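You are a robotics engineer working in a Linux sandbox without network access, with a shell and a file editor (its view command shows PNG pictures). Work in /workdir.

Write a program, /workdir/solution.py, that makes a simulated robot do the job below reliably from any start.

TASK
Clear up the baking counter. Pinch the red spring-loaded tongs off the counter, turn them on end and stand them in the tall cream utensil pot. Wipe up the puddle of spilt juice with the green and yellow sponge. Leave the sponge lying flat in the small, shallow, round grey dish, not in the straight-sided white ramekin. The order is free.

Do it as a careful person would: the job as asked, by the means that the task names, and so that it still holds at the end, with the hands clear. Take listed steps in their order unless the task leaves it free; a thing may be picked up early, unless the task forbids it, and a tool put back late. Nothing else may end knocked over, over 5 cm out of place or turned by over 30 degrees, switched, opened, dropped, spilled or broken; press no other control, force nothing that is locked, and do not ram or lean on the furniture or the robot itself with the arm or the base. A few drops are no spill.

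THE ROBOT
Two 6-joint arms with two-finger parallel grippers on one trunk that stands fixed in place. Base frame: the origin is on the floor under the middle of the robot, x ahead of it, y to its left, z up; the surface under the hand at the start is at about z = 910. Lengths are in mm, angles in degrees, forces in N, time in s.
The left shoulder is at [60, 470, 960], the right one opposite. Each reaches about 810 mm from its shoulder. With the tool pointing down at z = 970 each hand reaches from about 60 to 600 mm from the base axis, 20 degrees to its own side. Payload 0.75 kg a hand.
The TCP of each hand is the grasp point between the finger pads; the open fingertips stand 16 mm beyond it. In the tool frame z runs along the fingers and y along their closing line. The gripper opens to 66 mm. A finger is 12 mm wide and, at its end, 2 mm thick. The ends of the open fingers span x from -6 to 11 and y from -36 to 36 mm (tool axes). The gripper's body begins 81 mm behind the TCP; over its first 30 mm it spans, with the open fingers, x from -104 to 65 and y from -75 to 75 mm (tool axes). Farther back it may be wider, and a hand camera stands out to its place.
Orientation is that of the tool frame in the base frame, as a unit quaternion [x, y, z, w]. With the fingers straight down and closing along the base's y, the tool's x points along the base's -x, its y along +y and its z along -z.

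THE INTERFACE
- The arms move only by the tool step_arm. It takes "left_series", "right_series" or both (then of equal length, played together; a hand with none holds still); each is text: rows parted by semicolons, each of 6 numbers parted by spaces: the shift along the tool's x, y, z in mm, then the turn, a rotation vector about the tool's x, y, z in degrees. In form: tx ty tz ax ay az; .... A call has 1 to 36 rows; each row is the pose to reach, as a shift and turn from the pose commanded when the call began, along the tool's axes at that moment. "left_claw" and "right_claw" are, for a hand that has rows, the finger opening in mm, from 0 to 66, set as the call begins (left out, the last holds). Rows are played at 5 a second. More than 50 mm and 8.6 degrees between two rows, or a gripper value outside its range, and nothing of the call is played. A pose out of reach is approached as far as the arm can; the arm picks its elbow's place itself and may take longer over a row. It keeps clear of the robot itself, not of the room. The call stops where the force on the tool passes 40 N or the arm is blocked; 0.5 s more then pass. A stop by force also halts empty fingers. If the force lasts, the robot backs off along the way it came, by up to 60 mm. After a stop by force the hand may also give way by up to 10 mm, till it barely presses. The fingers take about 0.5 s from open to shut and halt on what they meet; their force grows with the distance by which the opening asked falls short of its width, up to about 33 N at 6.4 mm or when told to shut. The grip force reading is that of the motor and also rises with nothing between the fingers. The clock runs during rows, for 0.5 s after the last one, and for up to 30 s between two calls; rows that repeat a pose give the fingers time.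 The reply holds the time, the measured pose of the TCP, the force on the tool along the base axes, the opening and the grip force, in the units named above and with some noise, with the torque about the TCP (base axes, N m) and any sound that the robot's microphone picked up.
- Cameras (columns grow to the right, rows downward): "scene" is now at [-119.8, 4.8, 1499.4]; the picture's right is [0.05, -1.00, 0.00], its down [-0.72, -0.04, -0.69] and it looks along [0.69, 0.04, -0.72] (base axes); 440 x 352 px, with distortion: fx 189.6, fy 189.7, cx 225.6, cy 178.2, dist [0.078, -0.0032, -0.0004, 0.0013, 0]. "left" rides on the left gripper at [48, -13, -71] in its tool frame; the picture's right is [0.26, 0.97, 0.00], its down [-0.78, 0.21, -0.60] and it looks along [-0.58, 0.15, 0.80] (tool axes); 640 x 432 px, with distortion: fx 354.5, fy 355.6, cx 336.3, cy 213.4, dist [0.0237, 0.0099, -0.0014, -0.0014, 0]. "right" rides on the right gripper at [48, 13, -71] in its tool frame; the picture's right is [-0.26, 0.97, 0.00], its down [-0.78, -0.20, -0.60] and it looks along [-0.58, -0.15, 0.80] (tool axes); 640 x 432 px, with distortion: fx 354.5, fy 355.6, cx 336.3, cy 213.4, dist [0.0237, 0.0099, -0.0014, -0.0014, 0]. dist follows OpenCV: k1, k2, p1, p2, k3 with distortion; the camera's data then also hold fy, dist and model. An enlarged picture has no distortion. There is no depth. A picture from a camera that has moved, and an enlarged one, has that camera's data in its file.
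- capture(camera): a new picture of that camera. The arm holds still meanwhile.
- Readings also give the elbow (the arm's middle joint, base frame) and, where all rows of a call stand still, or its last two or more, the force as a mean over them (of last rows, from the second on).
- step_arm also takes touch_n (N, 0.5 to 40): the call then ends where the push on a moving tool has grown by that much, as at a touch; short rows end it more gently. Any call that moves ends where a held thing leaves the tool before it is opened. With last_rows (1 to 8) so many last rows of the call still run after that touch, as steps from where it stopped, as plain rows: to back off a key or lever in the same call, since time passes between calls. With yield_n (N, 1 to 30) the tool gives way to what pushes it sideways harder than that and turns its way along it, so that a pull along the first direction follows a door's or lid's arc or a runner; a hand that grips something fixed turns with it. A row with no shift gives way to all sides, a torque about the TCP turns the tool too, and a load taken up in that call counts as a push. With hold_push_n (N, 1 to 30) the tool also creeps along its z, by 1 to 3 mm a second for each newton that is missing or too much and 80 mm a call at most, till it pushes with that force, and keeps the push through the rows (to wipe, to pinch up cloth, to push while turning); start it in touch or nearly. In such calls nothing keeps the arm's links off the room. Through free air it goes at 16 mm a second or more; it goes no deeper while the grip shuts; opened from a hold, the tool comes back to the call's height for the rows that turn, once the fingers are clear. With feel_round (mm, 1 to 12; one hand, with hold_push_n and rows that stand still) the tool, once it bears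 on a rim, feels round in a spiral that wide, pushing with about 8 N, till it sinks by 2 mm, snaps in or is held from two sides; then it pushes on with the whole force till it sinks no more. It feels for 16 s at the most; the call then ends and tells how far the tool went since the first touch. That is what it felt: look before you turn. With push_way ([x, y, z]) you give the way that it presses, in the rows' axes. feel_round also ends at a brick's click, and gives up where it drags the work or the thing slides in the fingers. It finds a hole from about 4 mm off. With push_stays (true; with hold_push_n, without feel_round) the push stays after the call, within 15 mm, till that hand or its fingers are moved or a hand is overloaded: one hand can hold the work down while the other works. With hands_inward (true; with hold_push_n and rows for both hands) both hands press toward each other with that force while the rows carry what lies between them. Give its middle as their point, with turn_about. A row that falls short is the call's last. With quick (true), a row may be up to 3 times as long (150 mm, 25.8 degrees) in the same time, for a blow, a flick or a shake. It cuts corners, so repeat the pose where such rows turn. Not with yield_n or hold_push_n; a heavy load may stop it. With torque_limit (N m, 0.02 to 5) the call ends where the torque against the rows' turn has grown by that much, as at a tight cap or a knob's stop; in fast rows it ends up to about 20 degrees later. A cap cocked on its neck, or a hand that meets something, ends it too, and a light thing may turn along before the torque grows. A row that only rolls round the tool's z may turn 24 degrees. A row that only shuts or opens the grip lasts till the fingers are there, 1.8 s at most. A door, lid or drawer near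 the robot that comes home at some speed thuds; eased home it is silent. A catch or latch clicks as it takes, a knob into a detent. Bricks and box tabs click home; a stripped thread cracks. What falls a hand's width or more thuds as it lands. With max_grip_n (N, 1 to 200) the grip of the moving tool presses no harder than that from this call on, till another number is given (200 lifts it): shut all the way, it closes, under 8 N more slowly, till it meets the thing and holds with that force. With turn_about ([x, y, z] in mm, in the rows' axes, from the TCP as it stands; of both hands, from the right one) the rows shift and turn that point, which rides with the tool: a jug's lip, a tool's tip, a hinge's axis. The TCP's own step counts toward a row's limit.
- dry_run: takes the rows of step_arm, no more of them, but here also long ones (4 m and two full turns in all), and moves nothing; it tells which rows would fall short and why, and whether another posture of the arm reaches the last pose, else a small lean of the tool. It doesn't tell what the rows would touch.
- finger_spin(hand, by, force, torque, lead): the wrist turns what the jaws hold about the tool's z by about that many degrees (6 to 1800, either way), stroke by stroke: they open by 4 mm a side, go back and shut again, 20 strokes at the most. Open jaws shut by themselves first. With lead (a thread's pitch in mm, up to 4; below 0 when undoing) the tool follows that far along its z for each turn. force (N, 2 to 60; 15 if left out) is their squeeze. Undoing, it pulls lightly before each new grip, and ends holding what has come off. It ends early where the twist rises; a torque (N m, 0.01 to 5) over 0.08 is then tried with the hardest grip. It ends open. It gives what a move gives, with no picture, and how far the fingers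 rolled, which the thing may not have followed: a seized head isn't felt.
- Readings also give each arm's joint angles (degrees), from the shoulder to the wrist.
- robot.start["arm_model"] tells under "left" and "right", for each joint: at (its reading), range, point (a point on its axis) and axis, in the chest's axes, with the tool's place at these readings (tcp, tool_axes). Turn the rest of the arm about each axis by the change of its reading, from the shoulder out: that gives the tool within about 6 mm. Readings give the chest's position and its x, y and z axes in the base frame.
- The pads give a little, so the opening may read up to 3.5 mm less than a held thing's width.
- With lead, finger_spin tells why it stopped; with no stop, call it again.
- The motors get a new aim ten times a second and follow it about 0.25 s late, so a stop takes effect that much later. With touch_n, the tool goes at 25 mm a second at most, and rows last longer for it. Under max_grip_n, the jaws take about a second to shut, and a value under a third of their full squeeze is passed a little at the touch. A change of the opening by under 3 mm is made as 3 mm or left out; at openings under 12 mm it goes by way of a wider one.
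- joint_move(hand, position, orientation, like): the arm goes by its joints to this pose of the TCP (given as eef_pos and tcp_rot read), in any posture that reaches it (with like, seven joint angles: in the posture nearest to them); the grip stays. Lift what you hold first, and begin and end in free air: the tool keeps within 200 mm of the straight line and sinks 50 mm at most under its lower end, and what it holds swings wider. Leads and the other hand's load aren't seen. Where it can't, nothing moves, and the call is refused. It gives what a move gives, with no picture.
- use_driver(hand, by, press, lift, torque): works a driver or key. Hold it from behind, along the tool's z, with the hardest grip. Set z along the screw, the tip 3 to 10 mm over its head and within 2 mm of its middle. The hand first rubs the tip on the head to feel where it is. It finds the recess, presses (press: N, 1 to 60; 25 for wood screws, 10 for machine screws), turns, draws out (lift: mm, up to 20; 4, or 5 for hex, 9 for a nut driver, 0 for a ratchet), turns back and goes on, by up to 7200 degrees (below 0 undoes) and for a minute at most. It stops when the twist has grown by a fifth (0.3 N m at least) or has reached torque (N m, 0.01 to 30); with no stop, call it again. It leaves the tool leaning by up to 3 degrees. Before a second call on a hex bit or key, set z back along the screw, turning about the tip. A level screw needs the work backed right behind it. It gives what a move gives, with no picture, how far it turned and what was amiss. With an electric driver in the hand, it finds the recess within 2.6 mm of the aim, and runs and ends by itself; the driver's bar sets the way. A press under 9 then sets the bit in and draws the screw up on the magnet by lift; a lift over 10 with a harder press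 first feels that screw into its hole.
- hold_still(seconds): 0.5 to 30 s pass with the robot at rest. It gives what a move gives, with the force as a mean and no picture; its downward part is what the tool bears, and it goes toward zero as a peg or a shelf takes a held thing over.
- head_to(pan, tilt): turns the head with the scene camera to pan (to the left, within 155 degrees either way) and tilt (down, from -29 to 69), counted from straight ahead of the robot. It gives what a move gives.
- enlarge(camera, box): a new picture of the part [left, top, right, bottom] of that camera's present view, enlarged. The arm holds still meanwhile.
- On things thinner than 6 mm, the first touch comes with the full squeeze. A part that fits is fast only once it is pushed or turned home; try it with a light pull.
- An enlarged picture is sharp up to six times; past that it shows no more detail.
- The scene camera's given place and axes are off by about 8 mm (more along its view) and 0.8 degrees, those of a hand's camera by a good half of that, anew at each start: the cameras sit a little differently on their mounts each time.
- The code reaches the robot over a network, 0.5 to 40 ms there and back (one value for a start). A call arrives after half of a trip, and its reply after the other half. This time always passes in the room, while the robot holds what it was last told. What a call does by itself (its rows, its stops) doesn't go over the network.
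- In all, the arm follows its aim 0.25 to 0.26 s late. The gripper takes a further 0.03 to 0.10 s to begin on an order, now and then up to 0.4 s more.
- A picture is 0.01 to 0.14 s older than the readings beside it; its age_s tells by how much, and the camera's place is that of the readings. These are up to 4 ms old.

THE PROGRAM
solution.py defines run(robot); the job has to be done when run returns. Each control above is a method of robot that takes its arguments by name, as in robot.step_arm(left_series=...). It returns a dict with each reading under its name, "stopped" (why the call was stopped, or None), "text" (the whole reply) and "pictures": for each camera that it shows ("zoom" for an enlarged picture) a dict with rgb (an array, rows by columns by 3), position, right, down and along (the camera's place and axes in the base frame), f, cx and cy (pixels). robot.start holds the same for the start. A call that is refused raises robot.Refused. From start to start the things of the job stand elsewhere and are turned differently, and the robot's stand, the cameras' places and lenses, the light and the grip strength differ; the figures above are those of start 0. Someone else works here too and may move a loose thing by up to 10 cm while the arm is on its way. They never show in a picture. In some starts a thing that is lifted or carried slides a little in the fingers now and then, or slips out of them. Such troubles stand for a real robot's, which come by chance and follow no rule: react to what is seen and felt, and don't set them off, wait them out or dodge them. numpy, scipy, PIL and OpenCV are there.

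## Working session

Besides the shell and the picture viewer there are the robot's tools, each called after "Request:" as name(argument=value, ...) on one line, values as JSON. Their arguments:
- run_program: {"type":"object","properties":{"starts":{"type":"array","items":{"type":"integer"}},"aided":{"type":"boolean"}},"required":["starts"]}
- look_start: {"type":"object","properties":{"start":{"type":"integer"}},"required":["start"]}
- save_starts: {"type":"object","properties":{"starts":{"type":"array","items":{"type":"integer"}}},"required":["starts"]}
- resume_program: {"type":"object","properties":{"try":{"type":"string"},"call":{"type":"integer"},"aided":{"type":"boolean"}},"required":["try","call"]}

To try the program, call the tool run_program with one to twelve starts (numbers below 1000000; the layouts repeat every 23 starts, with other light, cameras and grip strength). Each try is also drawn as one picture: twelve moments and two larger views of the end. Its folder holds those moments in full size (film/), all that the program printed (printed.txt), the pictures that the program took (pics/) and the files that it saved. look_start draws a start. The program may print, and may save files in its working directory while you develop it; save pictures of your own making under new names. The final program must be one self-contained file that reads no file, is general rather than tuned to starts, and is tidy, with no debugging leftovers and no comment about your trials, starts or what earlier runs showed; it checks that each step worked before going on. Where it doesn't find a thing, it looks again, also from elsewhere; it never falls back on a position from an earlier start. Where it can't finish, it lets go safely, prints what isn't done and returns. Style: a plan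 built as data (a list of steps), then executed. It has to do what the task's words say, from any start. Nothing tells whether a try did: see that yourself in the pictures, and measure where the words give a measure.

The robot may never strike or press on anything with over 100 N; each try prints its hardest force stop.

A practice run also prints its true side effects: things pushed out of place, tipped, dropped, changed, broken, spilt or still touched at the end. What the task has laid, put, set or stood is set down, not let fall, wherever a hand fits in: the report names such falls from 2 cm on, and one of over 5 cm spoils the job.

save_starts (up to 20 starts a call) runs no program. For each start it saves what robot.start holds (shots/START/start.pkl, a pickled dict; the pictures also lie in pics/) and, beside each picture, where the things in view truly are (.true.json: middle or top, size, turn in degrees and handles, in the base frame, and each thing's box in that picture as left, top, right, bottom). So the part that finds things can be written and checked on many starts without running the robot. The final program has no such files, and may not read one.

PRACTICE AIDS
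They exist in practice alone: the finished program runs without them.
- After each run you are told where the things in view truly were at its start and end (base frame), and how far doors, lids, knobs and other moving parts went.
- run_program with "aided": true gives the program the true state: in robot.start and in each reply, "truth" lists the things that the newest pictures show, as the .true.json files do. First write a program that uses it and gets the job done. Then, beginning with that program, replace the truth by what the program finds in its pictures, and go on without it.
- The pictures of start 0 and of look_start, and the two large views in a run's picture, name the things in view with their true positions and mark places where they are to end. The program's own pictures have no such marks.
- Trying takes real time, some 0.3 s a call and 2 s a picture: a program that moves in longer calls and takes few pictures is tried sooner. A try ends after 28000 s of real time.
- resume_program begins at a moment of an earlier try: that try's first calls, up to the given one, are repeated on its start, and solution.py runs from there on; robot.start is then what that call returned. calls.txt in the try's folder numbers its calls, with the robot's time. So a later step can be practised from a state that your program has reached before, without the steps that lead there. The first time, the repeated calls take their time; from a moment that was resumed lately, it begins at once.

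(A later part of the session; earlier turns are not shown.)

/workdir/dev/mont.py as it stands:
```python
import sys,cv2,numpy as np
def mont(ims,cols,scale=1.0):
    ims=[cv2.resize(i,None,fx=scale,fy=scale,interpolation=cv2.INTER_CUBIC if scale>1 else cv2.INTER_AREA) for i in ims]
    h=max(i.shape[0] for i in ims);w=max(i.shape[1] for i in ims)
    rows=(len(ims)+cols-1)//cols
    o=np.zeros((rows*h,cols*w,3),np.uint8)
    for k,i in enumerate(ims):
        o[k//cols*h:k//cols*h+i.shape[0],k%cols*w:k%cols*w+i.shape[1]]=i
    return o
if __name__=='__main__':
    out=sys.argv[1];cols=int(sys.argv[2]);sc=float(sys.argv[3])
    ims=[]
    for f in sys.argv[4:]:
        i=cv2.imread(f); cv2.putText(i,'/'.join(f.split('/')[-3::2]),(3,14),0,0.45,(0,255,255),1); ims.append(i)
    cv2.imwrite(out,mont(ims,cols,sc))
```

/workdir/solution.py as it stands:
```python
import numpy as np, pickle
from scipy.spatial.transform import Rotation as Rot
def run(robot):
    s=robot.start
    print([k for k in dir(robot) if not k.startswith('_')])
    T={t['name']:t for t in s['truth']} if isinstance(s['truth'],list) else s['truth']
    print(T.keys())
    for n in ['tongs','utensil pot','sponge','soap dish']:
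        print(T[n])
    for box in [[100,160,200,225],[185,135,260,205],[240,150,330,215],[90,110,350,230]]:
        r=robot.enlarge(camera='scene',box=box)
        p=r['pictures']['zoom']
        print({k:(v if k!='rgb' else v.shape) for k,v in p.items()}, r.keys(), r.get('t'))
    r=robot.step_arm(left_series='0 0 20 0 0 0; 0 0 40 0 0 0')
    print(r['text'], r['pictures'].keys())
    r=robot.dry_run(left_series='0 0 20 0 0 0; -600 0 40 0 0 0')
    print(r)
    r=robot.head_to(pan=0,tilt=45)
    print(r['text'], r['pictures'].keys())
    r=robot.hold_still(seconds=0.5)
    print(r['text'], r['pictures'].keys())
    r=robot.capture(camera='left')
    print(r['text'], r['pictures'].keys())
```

```bash
cd /workdir; ls runs/004_start0 runs/004_start0/*/; cat runs/004_start0/calls.txt; cut -c1-700 runs/004_start0/printed.txt | head -40; python3 dev/mont.py view/m1.png 2 1 runs/004_start0/pics/*zoom.png
```

```text
runs/004_start0:
calls.txt
film
film.png
pics
printed.txt
solution.py

runs/004_start0/film/:
00_0s.png
01_0s.png
02_0s.png
03_0s.png
04_0s.png
05_0s.png
06_3s.png
07_3s.png
08_3s.png
09_3s.png
10_3s.png
11_3s.png

runs/004_start0/pics/:
000_left.json
000_left.png
000_right.json
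000_right.png
000_scene.json
000_scene.png
001_zoom.json
001_zoom.png
002_zoom.json
002_zoom.png
003_zoom.json
003_zoom.png
004_zoom.json
004_zoom.png
009_left.json
009_left.png
1 0.1 s enlarge
2 0.1 s enlarge
3 0.1 s enlarge
4 0.1 s enlarge
5 1.1 s step_arm
6 1.1 s dry_run
7 2.2 s head_to
8 3.2 s hold_still
9 3.2 s capture
['Refused', 'start']
dict_keys(['tongs', 'utensil pot', 'sponge', 'soap dish', 'egg steamer lid', 'egg steamer switch', 'egg steamer', 'orange half', 'stand mixer beater', 'mixer bowl', 'flat plate', 'juice glass'])
{'name': 'tongs', 'centre': [341.0, 340.0, 925.0], 'size': [269.0, 45.0, 30.0], 'yaw': 94.0, 'tilt': 0, 'foot_top_z': [910.0, 940.0], 'handles': [[357.0, 309.0, 925.0]]}
{'name': 'utensil pot', 'centre': [405.0, 77.0, 975.0], 'size': [110.0, 105.0, 130.0], 'yaw': 98.0, 'tilt': 0, 'foot_top_z': [910.0, 1040.0]}
{'name': 'sponge', 'centre': [500.0, -120.0, 926.0], 'corners': [[530.0, -165.0, 913.0], [530.0, -75.0, 913.0], [470.0, -75.0, 913.0], [470.0, -165.0, 939.0]], 'top_z': 942.0}
{'name': 'soap dish', 'centre': [331.0, -250.0, 926.0], 'size': [90.0, 86.0, 32.0], 'yaw': -28.0, 'tilt': 0, 'foot_top_z': [910.0, 941.0]}
{'position': array([-119.8,    4.8, 1499.4]), 'right': array([ 0.0544, -0.9985,  0.    ]), 'down': array([-0.7235, -0.0394, -0.6892]), 'along': array([ 0.6882,  0.0375, -0.7245]), 'f': 864.1, 'cx': 556.0, 'cy': 110.6, 'age_s': 0.041, 'rgb': (351, 440, 3)} dict_keys(['stopped', 'text', '4.56 times; it has an f, cx and cy of its own', 'truth', 'pictures']) None
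{'position': array([-119.8,    4.8, 1499.4]), 'right': array([ 0.0544, -0.9985,  0.    ]), 'down': array([-0.7235, -0.0394, -0.6892]), 'along': array([ 0.6882,  0.0375, -0.7245]), 'f': 952.9, 'cx': 235.5, 'cy': 216.2, 'age_s': 0.037, 'rgb': (351, 440, 3)} dict_keys(['stopped', 'text', '5.03 times; it has an f, cx and cy of its own', 'truth', 'pictures']) None
{'position': array([-119.8,    4.8, 1499.4]), 'right': array([ 0.0544, -0.9985,  0.    ]), 'down': array([-0.7235, -0.0394, -0.6892]), 'along': array([ 0.6882,  0.0375, -0.7245]), 'f': 952.6, 'cx': -72.2, 'cy': 153.9, 'age_s': 0.034, 'rgb': (351, 440, 3)} dict_keys(['stopped', 'text', '5.02 times; it has an f, cx and cy of its own', 'truth', 'pictures']) None
{'position': array([-119.8,    4.8, 1499.4]), 'right': array([ 0.0544, -0.9985,  0.    ]), 'down': array([-0.7235, -0.0394, -0.6892]), 'along': array([ 0.6882,  0.0375, -0.7245]), 'f': 331.8, 'cx': 229.4, 'cy': 189.3, 'age_s': 0.031, 'rgb': (351, 440, 3)} dict_keys(['stopped', 'text', '1.75 times; it has an f, cx and cy of its own', 'truth', 'pictures']) None
t: 1.1
left_eef_pos: [303.8, 469.7, 1116.6]
left_tcp_rot: [0.0, 1.0, 0.0, -0.011]
left_wrist_force: [12.5, 0.7, 7.7]
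left_moment: [-0.07, 0.33, -0.1]
left_width: 66.0
left_grip_force: 0.1
left_joint angles: [0.0, -19.9, 0.0, 99.5, 0.0, 101.8, 0.0]
left_elbow: [14.1, 470.0, 1261.9]
right_eef_pos: [300.5, -469.9, 1158.4]
right_tcp_rot: [0.001, 1.0, 0.001, -0.003]
right_wrist_force: [-1.1, 0.1, -1.6]
right_moment: [-0.03, -0.29, -0.01]
right_width: 66.0
right_grip_force: 0.1
right_joint angles: [0.0, -19.3, 0.0, 90.7, 0.1, 108.9, 0.0]
right_elbow: [17.0, -469.9, 1262.8]
left joints allow a turn about the tool's z of: [170.0, -170.0]
chest position: [-0.0, -0.1, 960.1]
chest axes: [[1.0, 0.0, 0.0], [0.0, 1.0, 0.0], [0.0, 0.0, 1.0]]
head pan, tilt: [3.1, 46.4] dict_keys([])
{'stopped': None, 'text': 'left hand would fall short: row 2 (row 2: joint 5 at its end (1 is at the shoulder); short by 333.0 mm and 0.0 degrees; no clear posture reaches the last pose from here)', 'left hand would fall short': 'row 2 (row 2: joint 5 at its end (1 is at the shoulder); short by 333.0 mm and 0.0 degrees; no clear posture reaches the last pose from here)', 'truth': [{'name': 'tongs', 'centre': [341.0, 340.0, 925.0], 'size': [269.0, 45.0, 30.0], 'yaw': 94.0, 'tilt': 0, 'foot_top_z': [910.0, 940.0], 'handles': [[357.0, 309.0, 925.0]]}, {'name': 'utensil pot', 'centre': [405.0, 77.0, 975.0], 'size': [110.0, 105.0, 130.0], 'yaw': 98.0, 'tilt': 0, 'foot_top_z': [910.0, 1040.0]}, {'
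t: 2.2
left_eef_pos: [303.7, 469.5, 1116.3]
left_tcp_rot: [0.0, 1.0, 0.0, -0.011]
left_wrist_force: [10.6, 1.3, 7.2]
left_moment: [-0.03, 0.34, -0.04]
left_width: 66.0
left_grip_force: 0.1
left_joint angles: [0.1, -20.0, 0.0, 99.7, 0.0, 101.7, 0.0]
```

View /workdir/view/m1.png

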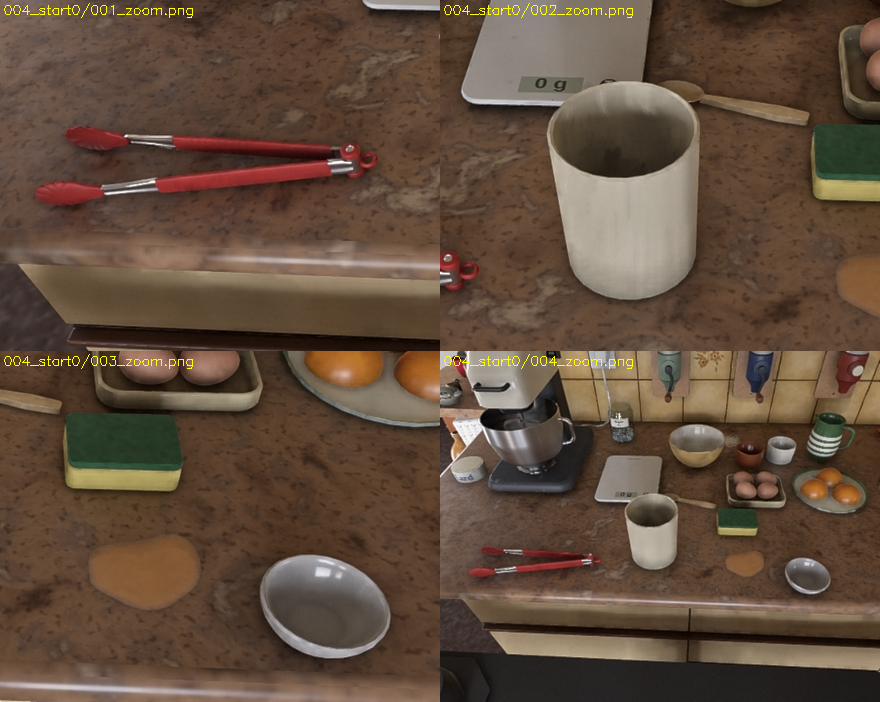

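View /workdir/runs/004_start0/film.png

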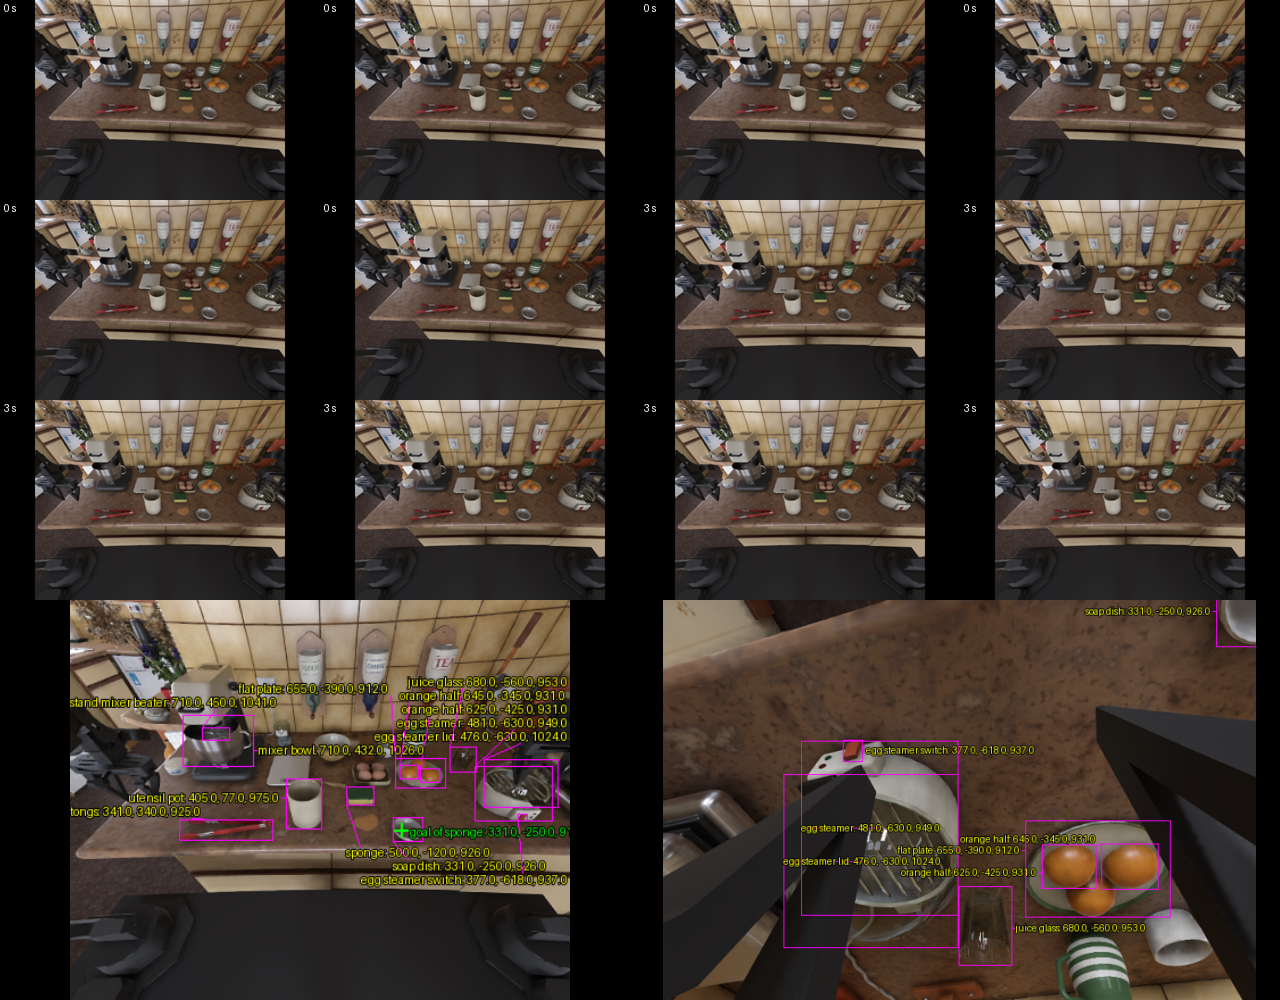

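```bash
cd /workdir; cat > dev/base0.py <<'E'
import numpy as np, pickle, cv2, time
from scipy.spatial.transform import Rotation as Rot
LOG=[]
def down(yaw=0.0):
    return Rot.from_euler('z',yaw,degrees=True)*Rot.from_quat([0,1,0,0])
class Arm:
    def __init__(s,robot,side):
        s.robot=robot; s.side=side; s.read(robot.start); s.cp=s.p.copy(); s.cr=s.r
    def read(s,r):
        s.last=r
        s.p=np.array(r[s.side+'_eef_pos'],float); s.r=Rot.from_quat(r[s.side+'_tcp_rot'])
        s.q=np.array(r[s.side+'_joint angles']); s.w=r[s.side+'_width']; s.f=np.array(r[s.side+'_wrist_force'])
    def go(s,p,r=None,claw=None,step=40,hold=1,**kw):
        r=s.cr if r is None else r
        p=np.array(p,float)
        d=s.cr.inv().apply(p-s.cp); a=np.degrees((s.cr.inv()*r).as_rotvec())
        n=int(max(1,np.ceil(np.linalg.norm(d)/step),np.ceil(np.linalg.norm(a)/7)))
        rows=[np.r_[d,a]*min(1,(k+1)/n) for k in range(n+hold)]
        args={s.side+'_series':';'.join(' '.join('%.2f'%v for v in w) for w in rows)}
        if claw is not None: args[s.side+'_claw']=claw
        rep=s.robot.step_arm(**args,**kw); s.read(rep)
        s.cp=p; s.cr=r
        print(s.side,'go',p.round(1),'err',(s.p-p).round(1),np.degrees((s.r*r.inv()).as_rotvec()).round(1),'f',s.f,'w',s.w,'q',s.q,rep['stopped'])
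        return rep
    def snap(s,tag=''):
        pic=s.robot.capture(camera=s.side)['pictures'][s.side]
        LOG.append(dict(kind=s.side,tag=tag,pic=pic,p=s.p,r=s.r.as_quat(),q=s.q,w=s.w,cp=s.cp,cr=s.cr.as_quat()))
        return pic
def project(pic,P):
    P=np.atleast_2d(P)-pic['position']; z=P@pic['along']; x=P@pic['right']/z; y=P@pic['down']/z
    if 'dist' in pic:
        k1,k2,p1,p2,k3=pic['dist']; r2=x*x+y*y; g=1+k1*r2+k2*r2**2+k3*r2**3
        x,y=x*g+2*p1*x*y+p2*(r2+2*x*x),y*g+p1*(r2+2*y*y)+2*p2*x*y
    return np.c_[pic['cx']+pic['f']*x,pic['cy']+pic.get('fy',pic['f'])*y]
def zoom(robot,scene,P,half,tag=''):
    c=project(scene,P)[0]
    box=[int(c[0]-half),int(c[1]-half*.8),int(c[0]+half),int(c[1]+half*.8)]
    box=[max(0,box[0]),max(0,box[1]),min(440,box[2]),min(352,box[3])]
    pic=robot.enlarge(camera='scene',box=box)['pictures']['zoom']
    LOG.append(dict(kind='zoom',tag=tag,pic=pic)); return pic
def dump(robot):
    pickle.dump(dict(log=LOG,start=robot.start),open('log.pkl','wb'))
E
cat dev/base0.py > solution.py; cat >> solution.py <<'E'
def run(robot):
    L=Arm(robot,'left');R=Arm(robot,'right')
    T={t['name']:t for t in robot.start['truth']}
    robot.head_to(pan=0,tilt=48)
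    scene=robot.capture(camera='scene')['pictures']['scene']
    for y in (400,130,-130,-400):
        zoom(robot,scene,[420,y,910],55,'map')
    sp=np.array(T['sponge']['centre'])
    R.snap()
    R.go([400,-300,1150],down(0)); R.snap()
    R.go([400,-200,1100],down(0)); R.snap()
    zoom(robot,scene,R.p+[0,0,60],70,'hand')
    R.go([400,-200,1100],down(90)); R.snap()
    zoom(robot,scene,R.p+[0,0,60],70,'hand')
    R.go([sp[0],sp[1],1080],down(90)); R.snap()
    R.go([sp[0],sp[1],1020],down(90)); R.snap()
    R.go([sp[0],sp[1],980],down(90)); R.snap()
    zoom(robot,scene,R.p+[0,0,60],60,'hand')
    R.go([sp[0],sp[1],980],down(90),claw=30); R.snap()
    R.go([sp[0],sp[1],980],down(90),claw=0); R.snap()
    R.go([sp[0],sp[1],1080],down(90),claw=66); R.snap()
    R.go([400,-200,1100],down(0));
    R.go([400,-200,1100],down(-90)); R.snap()
    zoom(robot,scene,R.p+[0,0,60],70,'hand')
    R.go([300,-400,1160],down(0)); R.snap()
    t=np.array(T['tongs']['centre'])
    L.snap()
    L.go([t[0],t[1],1100],down(0)); L.snap()
    L.go([t[0],t[1],1100],down(-90)); L.snap()
    L.go([t[0],t[1]-40,1030],down(-90)); L.snap()
    L.go([t[0],t[1]-40,980],down(-90)); L.snap()
    L.go([t[0],t[1]-40,1150],down(-50)); L.snap()
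    H=Rot.from_euler('z',-50,degrees=True)*Rot.from_euler('y',-90,degrees=True)*down(0)
    pot=np.array(T['utensil pot']['centre'])
    L.go([pot[0],pot[1],1230],H); L.snap()
    zoom(robot,scene,L.p+[0,50,0],90,'hand')
    L.go([pot[0],pot[1],1110],H); L.snap()
    zoom(robot,scene,L.p+[0,50,0],70,'hand')
    dump(robot)
E
```

```text
(no output)
```

Request:
run_program(starts=[0], aided=true)

```text
start 0: the program ran to its end; ended at 40 s after 51 calls; force stops 0; side effects: cubby sponge was laid on the spill, not wiped over it; picture: runs/005_start0/film.png
truly, at the start (base frame, mm): tongs middle [341.0, 340.0, 925.0], turned 94.0 degrees; utensil pot middle [405.0, 77.0, 975.0], turned 98.0 degrees; sponge middle [500.0, -120.0, 926.0]; soap dish middle [331.0, -250.0, 926.0], turned -28.0 degrees; egg steamer lid middle [476.0, -630.0, 1024.0], turned to -0.0 degrees (shut 0.0, open 95.0); egg steamer switch middle [377.0, -618.0, 937.0], turned to 0.0 degrees (shut 0.0, open 16.0); egg steamer middle [481.0, -630.0, 949.0], turned -90.0 degrees; orange half middle [625.0, -425.0, 931.0], turned -90.0 degrees; stand mixer beater middle [710.0, 450.0, 1041.0], turned to 0.0 degrees (shut 0.0, open 180.0); mixer bowl middle [710.0, 432.0, 1026.0], turned -90.0 degrees; orange half middle [645.0, -345.0, 931.0], turned -90.0 degrees; flat plate middle [655.0, -390.0, 912.0], turned -90.0 degrees; juice glass middle [680.0, -560.0, 953.0], turned -90.0 degrees
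truly, at the end (base frame, mm): tongs middle [341.0, 340.0, 925.0], turned 94.0 degrees; utensil pot middle [405.0, 77.0, 975.0], turned 98.0 degrees; sponge middle [500.0, -120.0, 926.0]; soap dish middle [331.0, -250.0, 926.0], turned -28.0 degrees; egg steamer switch middle [377.0, -618.0, 937.0], turned to 0.0 degrees (shut 0.0, open 16.0); egg steamer lid middle [476.0, -630.0, 1024.0], turned to -0.0 degrees (shut 0.0, open 95.0); wooden spoon middle [590.0, 0.0, 913.0], turned 75.0 degrees; egg steamer middle [481.0, -630.0, 949.0], turned -90.0 degrees; kitchen scale middle [680.0, 170.0, 919.0], turned -90.0 degrees; egg middle [617.0, -155.0, 934.0], turned 147.0 degrees; orange half middle [625.0, -425.0, 931.0], turned -90.0 degrees
truly, parts that move: egg steamer lid turns from 0 (shut) to 95 (open) degrees: -0 at the start, -0 to -0 on the way, -0 at the end; egg steamer switch turns from 0 (shut) to 16 (open) degrees: 0 at the start, 0 to 0 on the way, 0 at the end; stand mixer beater turns from 0 (shut) to 180 (open) degrees: 0 at the start, 0 to 0 on the way, 0 at the end; scone ring drawer slides from 0 (shut) to 359 (open) mm: 0 at the start, 0 to 0 on the way, 0 at the end; kitchen scale tare button slides from 0 (shut) to 2 (open) mm: -0 at the start, -0 to -0 on the way, -0 at the end; utensil drawer slides from 0 (shut) to 359 (open) mm: 0 at the start, 0 to 0 on the way, 0 at the end
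40e+01] None
right go [ 400. -200. 1100.] err [-0.4  0.2 -0.6] [-0.5 -0.2  0. ] f [-15.  -12.1 -10.8] w 66.0 q [ 38.7  16.6   0.   60.1  -0.5 103.6 -51.5] None
right go [ 500. -120. 1080.] err [-42.7 -32.8   8.4] [-0.5 -0.2  0.2] f [-6.8 -5.3 -0.9] w 66.0 q [ 38.8  44.6   0.   13.9  -0.5 121.7 -51.6] None
right go [ 500. -120. 1020.] err [-40.3 -32.7 -10.2] [-2.   1.7  0.2] f [25.1 21.   8.2] w 66.0 q [ 38.6  35.3   0.   47.3  -0.5 100.  -51.7] None
right go [ 500. -120.  980.] err [-41.3 -33.7  -9.6] [-2.   1.7  0.2] f [22.4 18.4  5. ] w 66.0 q [ 38.6  34.3   0.   56.5  -0.5  91.8 -51.7] None
right go [ 500. -120.  980.] err [-41.2 -33.7  -9.6] [-1.9  1.6  0.3] f [22.7 18.   4. ] w 30.0 q [ 38.6  34.2   0.   56.7  -0.5  91.6 -51.7] None
right go [ 500. -120.  980.] err [-41.  -33.6  -9.6] [-1.9  1.5  0.3] f [21.4 17.6  3.3] w 0.0 q [ 38.6  34.1   0.   56.8  -0.5  91.4 -51.7] None
right go [ 500. -120. 1080.] err [-42.9 -34.5   7.8] [-0.3 -0.2  0.2] f [-14.5 -13.2  -8.9] w 65.7 q [ 38.6  41.9   0.   19.4  -0.4 118.8 -51.7] None
right go [ 400. -200. 1100.] err [-39.9 -31.7  -1.7] [-1.5  1.   0.1] f [14.6 11.6  9.6] w 65.7 q [ 38.7   6.4   0.   74.7  -0.5 100.7  38.5] None
right go [ 400. -200. 1100.] err [-40.7 -32.1  -1.8] [-1.3  1.   0.2] f [10.   8.6  3.4] w 65.7 q [ 38.8   6.1   0.   75.1  -0.5 100.3 128.4] None
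right go [ 300. -400. 1160.] err [-39.6 -32.8   6.6] [-0.2  0.2 -0.1] f [10.3  3.3  8.4] w 65.7 q [ 1.060e+01 -2.530e+01  0.000e+00  9.390e+01 -1.000e-01  1.117e+02
  1.070e+01] None
left go [ 341.  340. 1100.] err [-1.7  2.8 -0.5] [0.3 0.5 0. ] f [-10.    5.6  -6.7] w 66.0 q [24.6 -9.2  0.  92.8 -0.1 97.  24.5] None
left go [ 341.  340. 1100.] err [-1.2  0.7  0. ] [0.2 0.1 0.1] f [-4.4  2.1 -4.4] w 66.0 q [ 25.   -9.2   0.   92.7  -0.2  96.7 -65. ] None
left go [ 341.  300. 1030.] err [2.7 1.5 3.7] [ 0.  -0.3  0.1] f [1.  1.1 7.3] w 66.0 q [ 30.8  -5.5   0.  101.4  -0.2  83.8 -59.1] None
left go [341. 300. 980.] err [ 2.  -0.7  3.5] [ 0.  -0.3  0.1] f [ 0.5 -0.4  6.3] w 66.0 q [ 31.2  -3.6   0.  109.1  -0.2  74.3 -58.7] None
left go [ 341.  300. 1150.] err [-1.8  0.7 -2.2] [ 0.3 -0.1 -0.2] f [-10.3   7.2 -11.2] w 66.0 q [ 31.4  -4.    0.   77.6  -0.4 106.4 -18.9] None
left go [ 405.   77. 1230.] err [-6.6 14.9 -3.9] [5.3 3.3 0.2] f [2.5 2.9 4.8] w 66.0 q [ 47.1  -9.5   0.  102.8  41.9   3.9 -43. ] None
left go [ 405.   77. 1110.] err [ -7.5  14.9 103.4] [5.5 3.2 0.2] f [-0.2  0.1  1. ] w 66.0 q [ 47.3  -9.4   0.  105.2  77.2   2.6 -78.6] None
```

```bash
cd /workdir; head -5 runs/005_start0/printed.txt; ls runs/005_start0/pics/*.png | xargs -n1 basename | tr '\n' ' '; python3 dev/mont.py view/m1.png 4 0.75 $(ls runs/005_start0/pics/*right.png | tail -12); python3 dev/mont.py view/m2.png 3 1.3 $(ls runs/005_start0/pics/*zoom.png | tail -6)
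```

```text
right go [ 400. -300. 1150.] err [-3.3  1.   0.4] [-0.1  0.1  0.1] f [-14.2  -8.7 -12.6] w 66.0 q [ 26.9   6.9   0.   63.7   0.  109.5  26.8] None
right go [ 400. -200. 1100.] err [-2.8 -1.3 -1.5] [-0.6  0.5  0.1] f [-13.8 -11.3  -7.4] w 66.0 q [ 3.860e+01  1.630e+01  0.000e+00  6.080e+01 -1.000e-01  1.037e+02
  3.840e+01] None
right go [ 400. -200. 1100.] err [-0.4  0.2 -0.6] [-0.5 -0.2  0. ] f [-15.  -12.1 -10.8] w 66.0 q [ 38.7  16.6   0.   60.1  -0.5 103.6 -51.5] None
right go [ 500. -120. 1080.] err [-42.7 -32.8   8.4] [-0.5 -0.2  0.2] f [-6.8 -5.3 -0.9] w 66.0 q [ 38.8  44.6   0.   13.9  -0.5 121.7 -51.6] None
000_left.png 000_right.png 000_scene.png 002_scene.png 003_zoom.png 004_zoom.png 005_zoom.png 006_zoom.png 007_right.png 009_right.png 011_right.png 012_zoom.png 015_right.png 016_zoom.png 018_right.png 020_right.png 022_right.png 023_zoom.png 025_right.png 028_right.png 030_right.png 034_right.png 035_zoom.png 037_right.png 038_left.png 040_left.png 043_left.png 045_left.png 048_left.png 050_left.png 053_left.png 054_zoom.png 056_left.png 057_zoom.png 
```

View /workdir/view/m1.png

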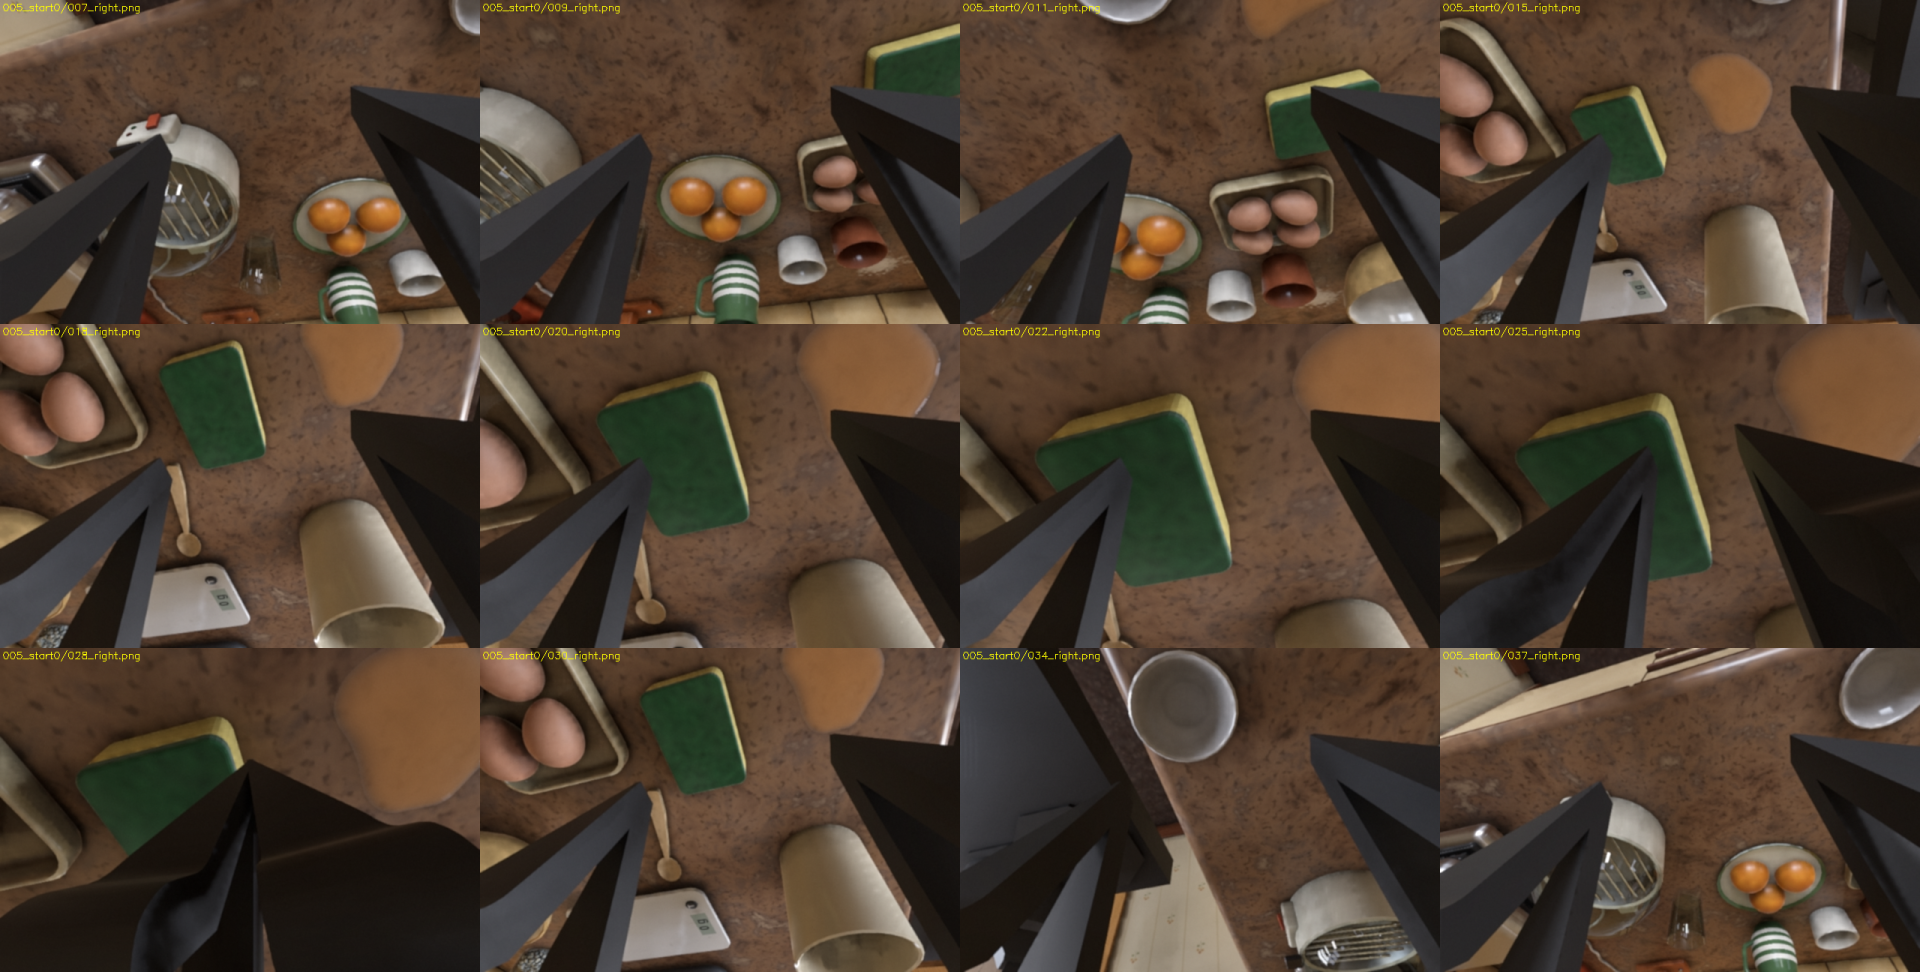

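View /workdir/view/m2.png

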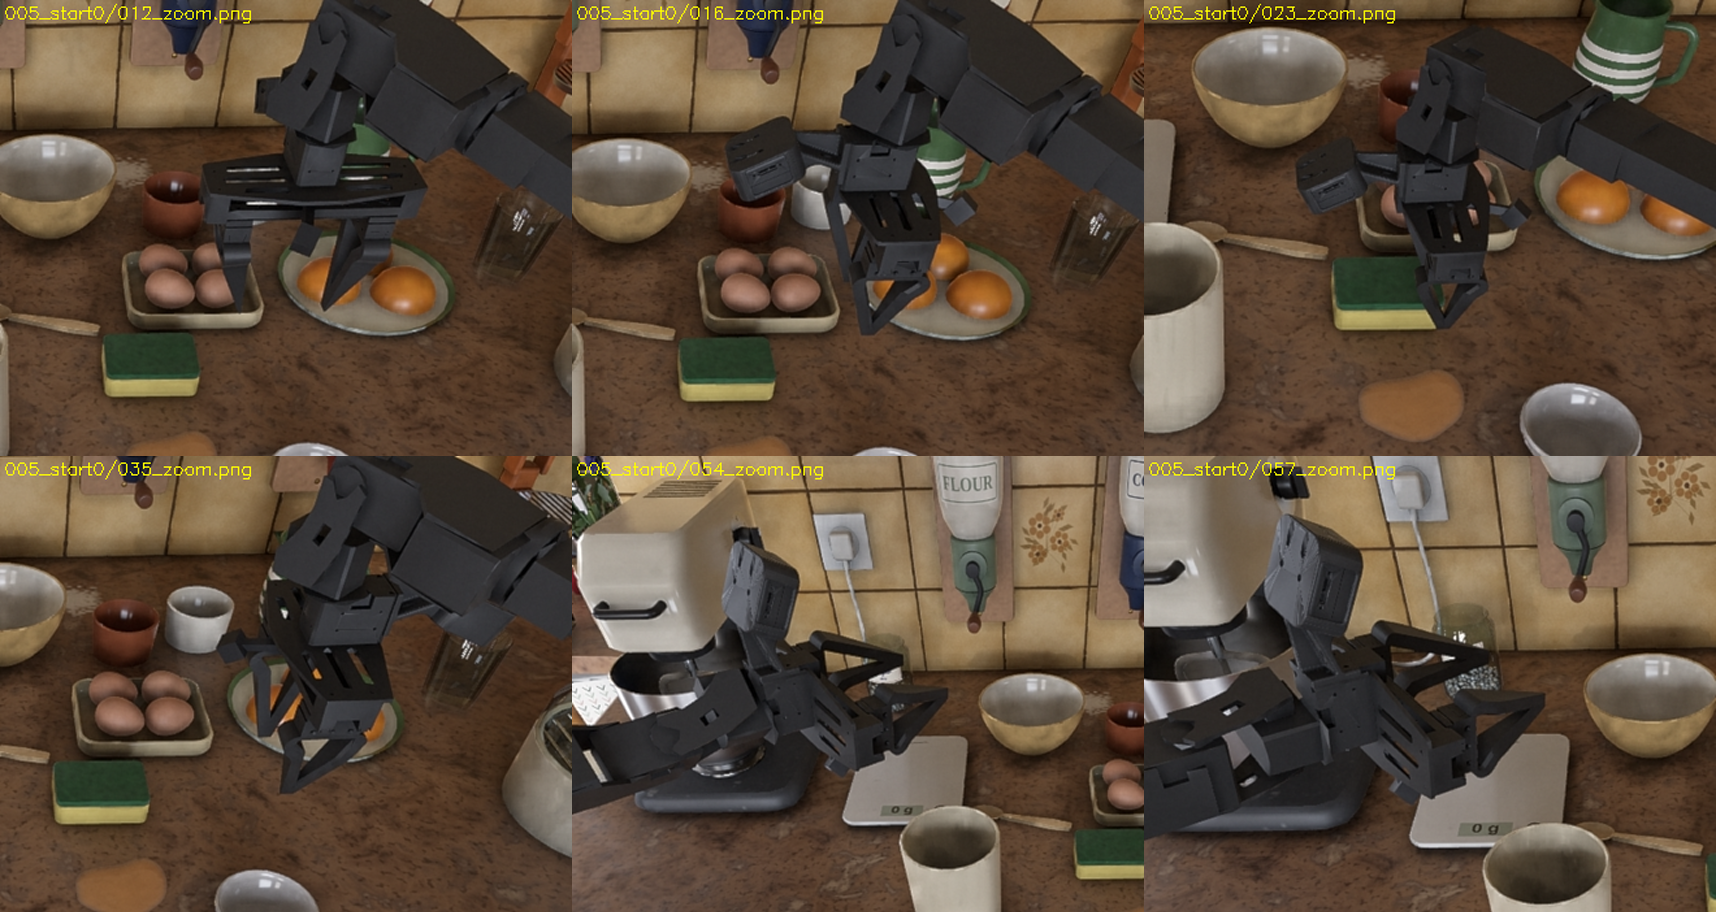

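```bash
cd /workdir; cat > dev/reg0.py <<'E'
import sys; sys.path.insert(0,'dev')
from base0 import *
from mont import mont
from scipy.optimize import least_squares
D=pickle.load(open(sys.argv[1]+'/log.pkl','rb')); log=D['log']
X0,X1,Y0,Y1=180,700,-600,600
def ortho(pic,z=910,res=1.0,box=(X0,X1,Y0,Y1)):
    xs=np.arange(box[1],box[0],-res); ys=np.arange(box[3],box[2],-res)
    P=np.stack([*np.meshgrid(xs,ys,indexing='ij'),np.full((len(xs),len(ys)),z)],-1).reshape(-1,3)
    uv=project(pic,P).astype(np.float32).reshape(len(xs),len(ys),2)
    front=((P-pic['position'])@pic['along']).reshape(uv.shape[:2])>10
    h,w=pic['rgb'].shape[:2]
    ok=front&(uv[...,0]>0)&(uv[...,0]<w-1)&(uv[...,1]>0)&(uv[...,1]<h-1)
    im=cv2.remap(pic['rgb'],uv,None,cv2.INTER_LINEAR); im[~ok]=0
    return im,ok
M=None
for e in log:
    if e['tag']=='map':
        im,ok=ortho(e['pic'])
        if M is None: M=im;OK=ok
        else: M[ok&~OK]=im[ok&~OK]; OK|=ok
ims=[M]
for i in (6,10):
    pass
hs=[e for e in log if e['kind'] in('left','right')]
for i in (3,13): ims.append(ortho(hs[i]['pic'])[0])
cv2.imwrite('view/m1.png',mont(ims,1)[...,::-1])
E
python3 dev/reg0.py runs/005_start0
```

```text
(no output)
```

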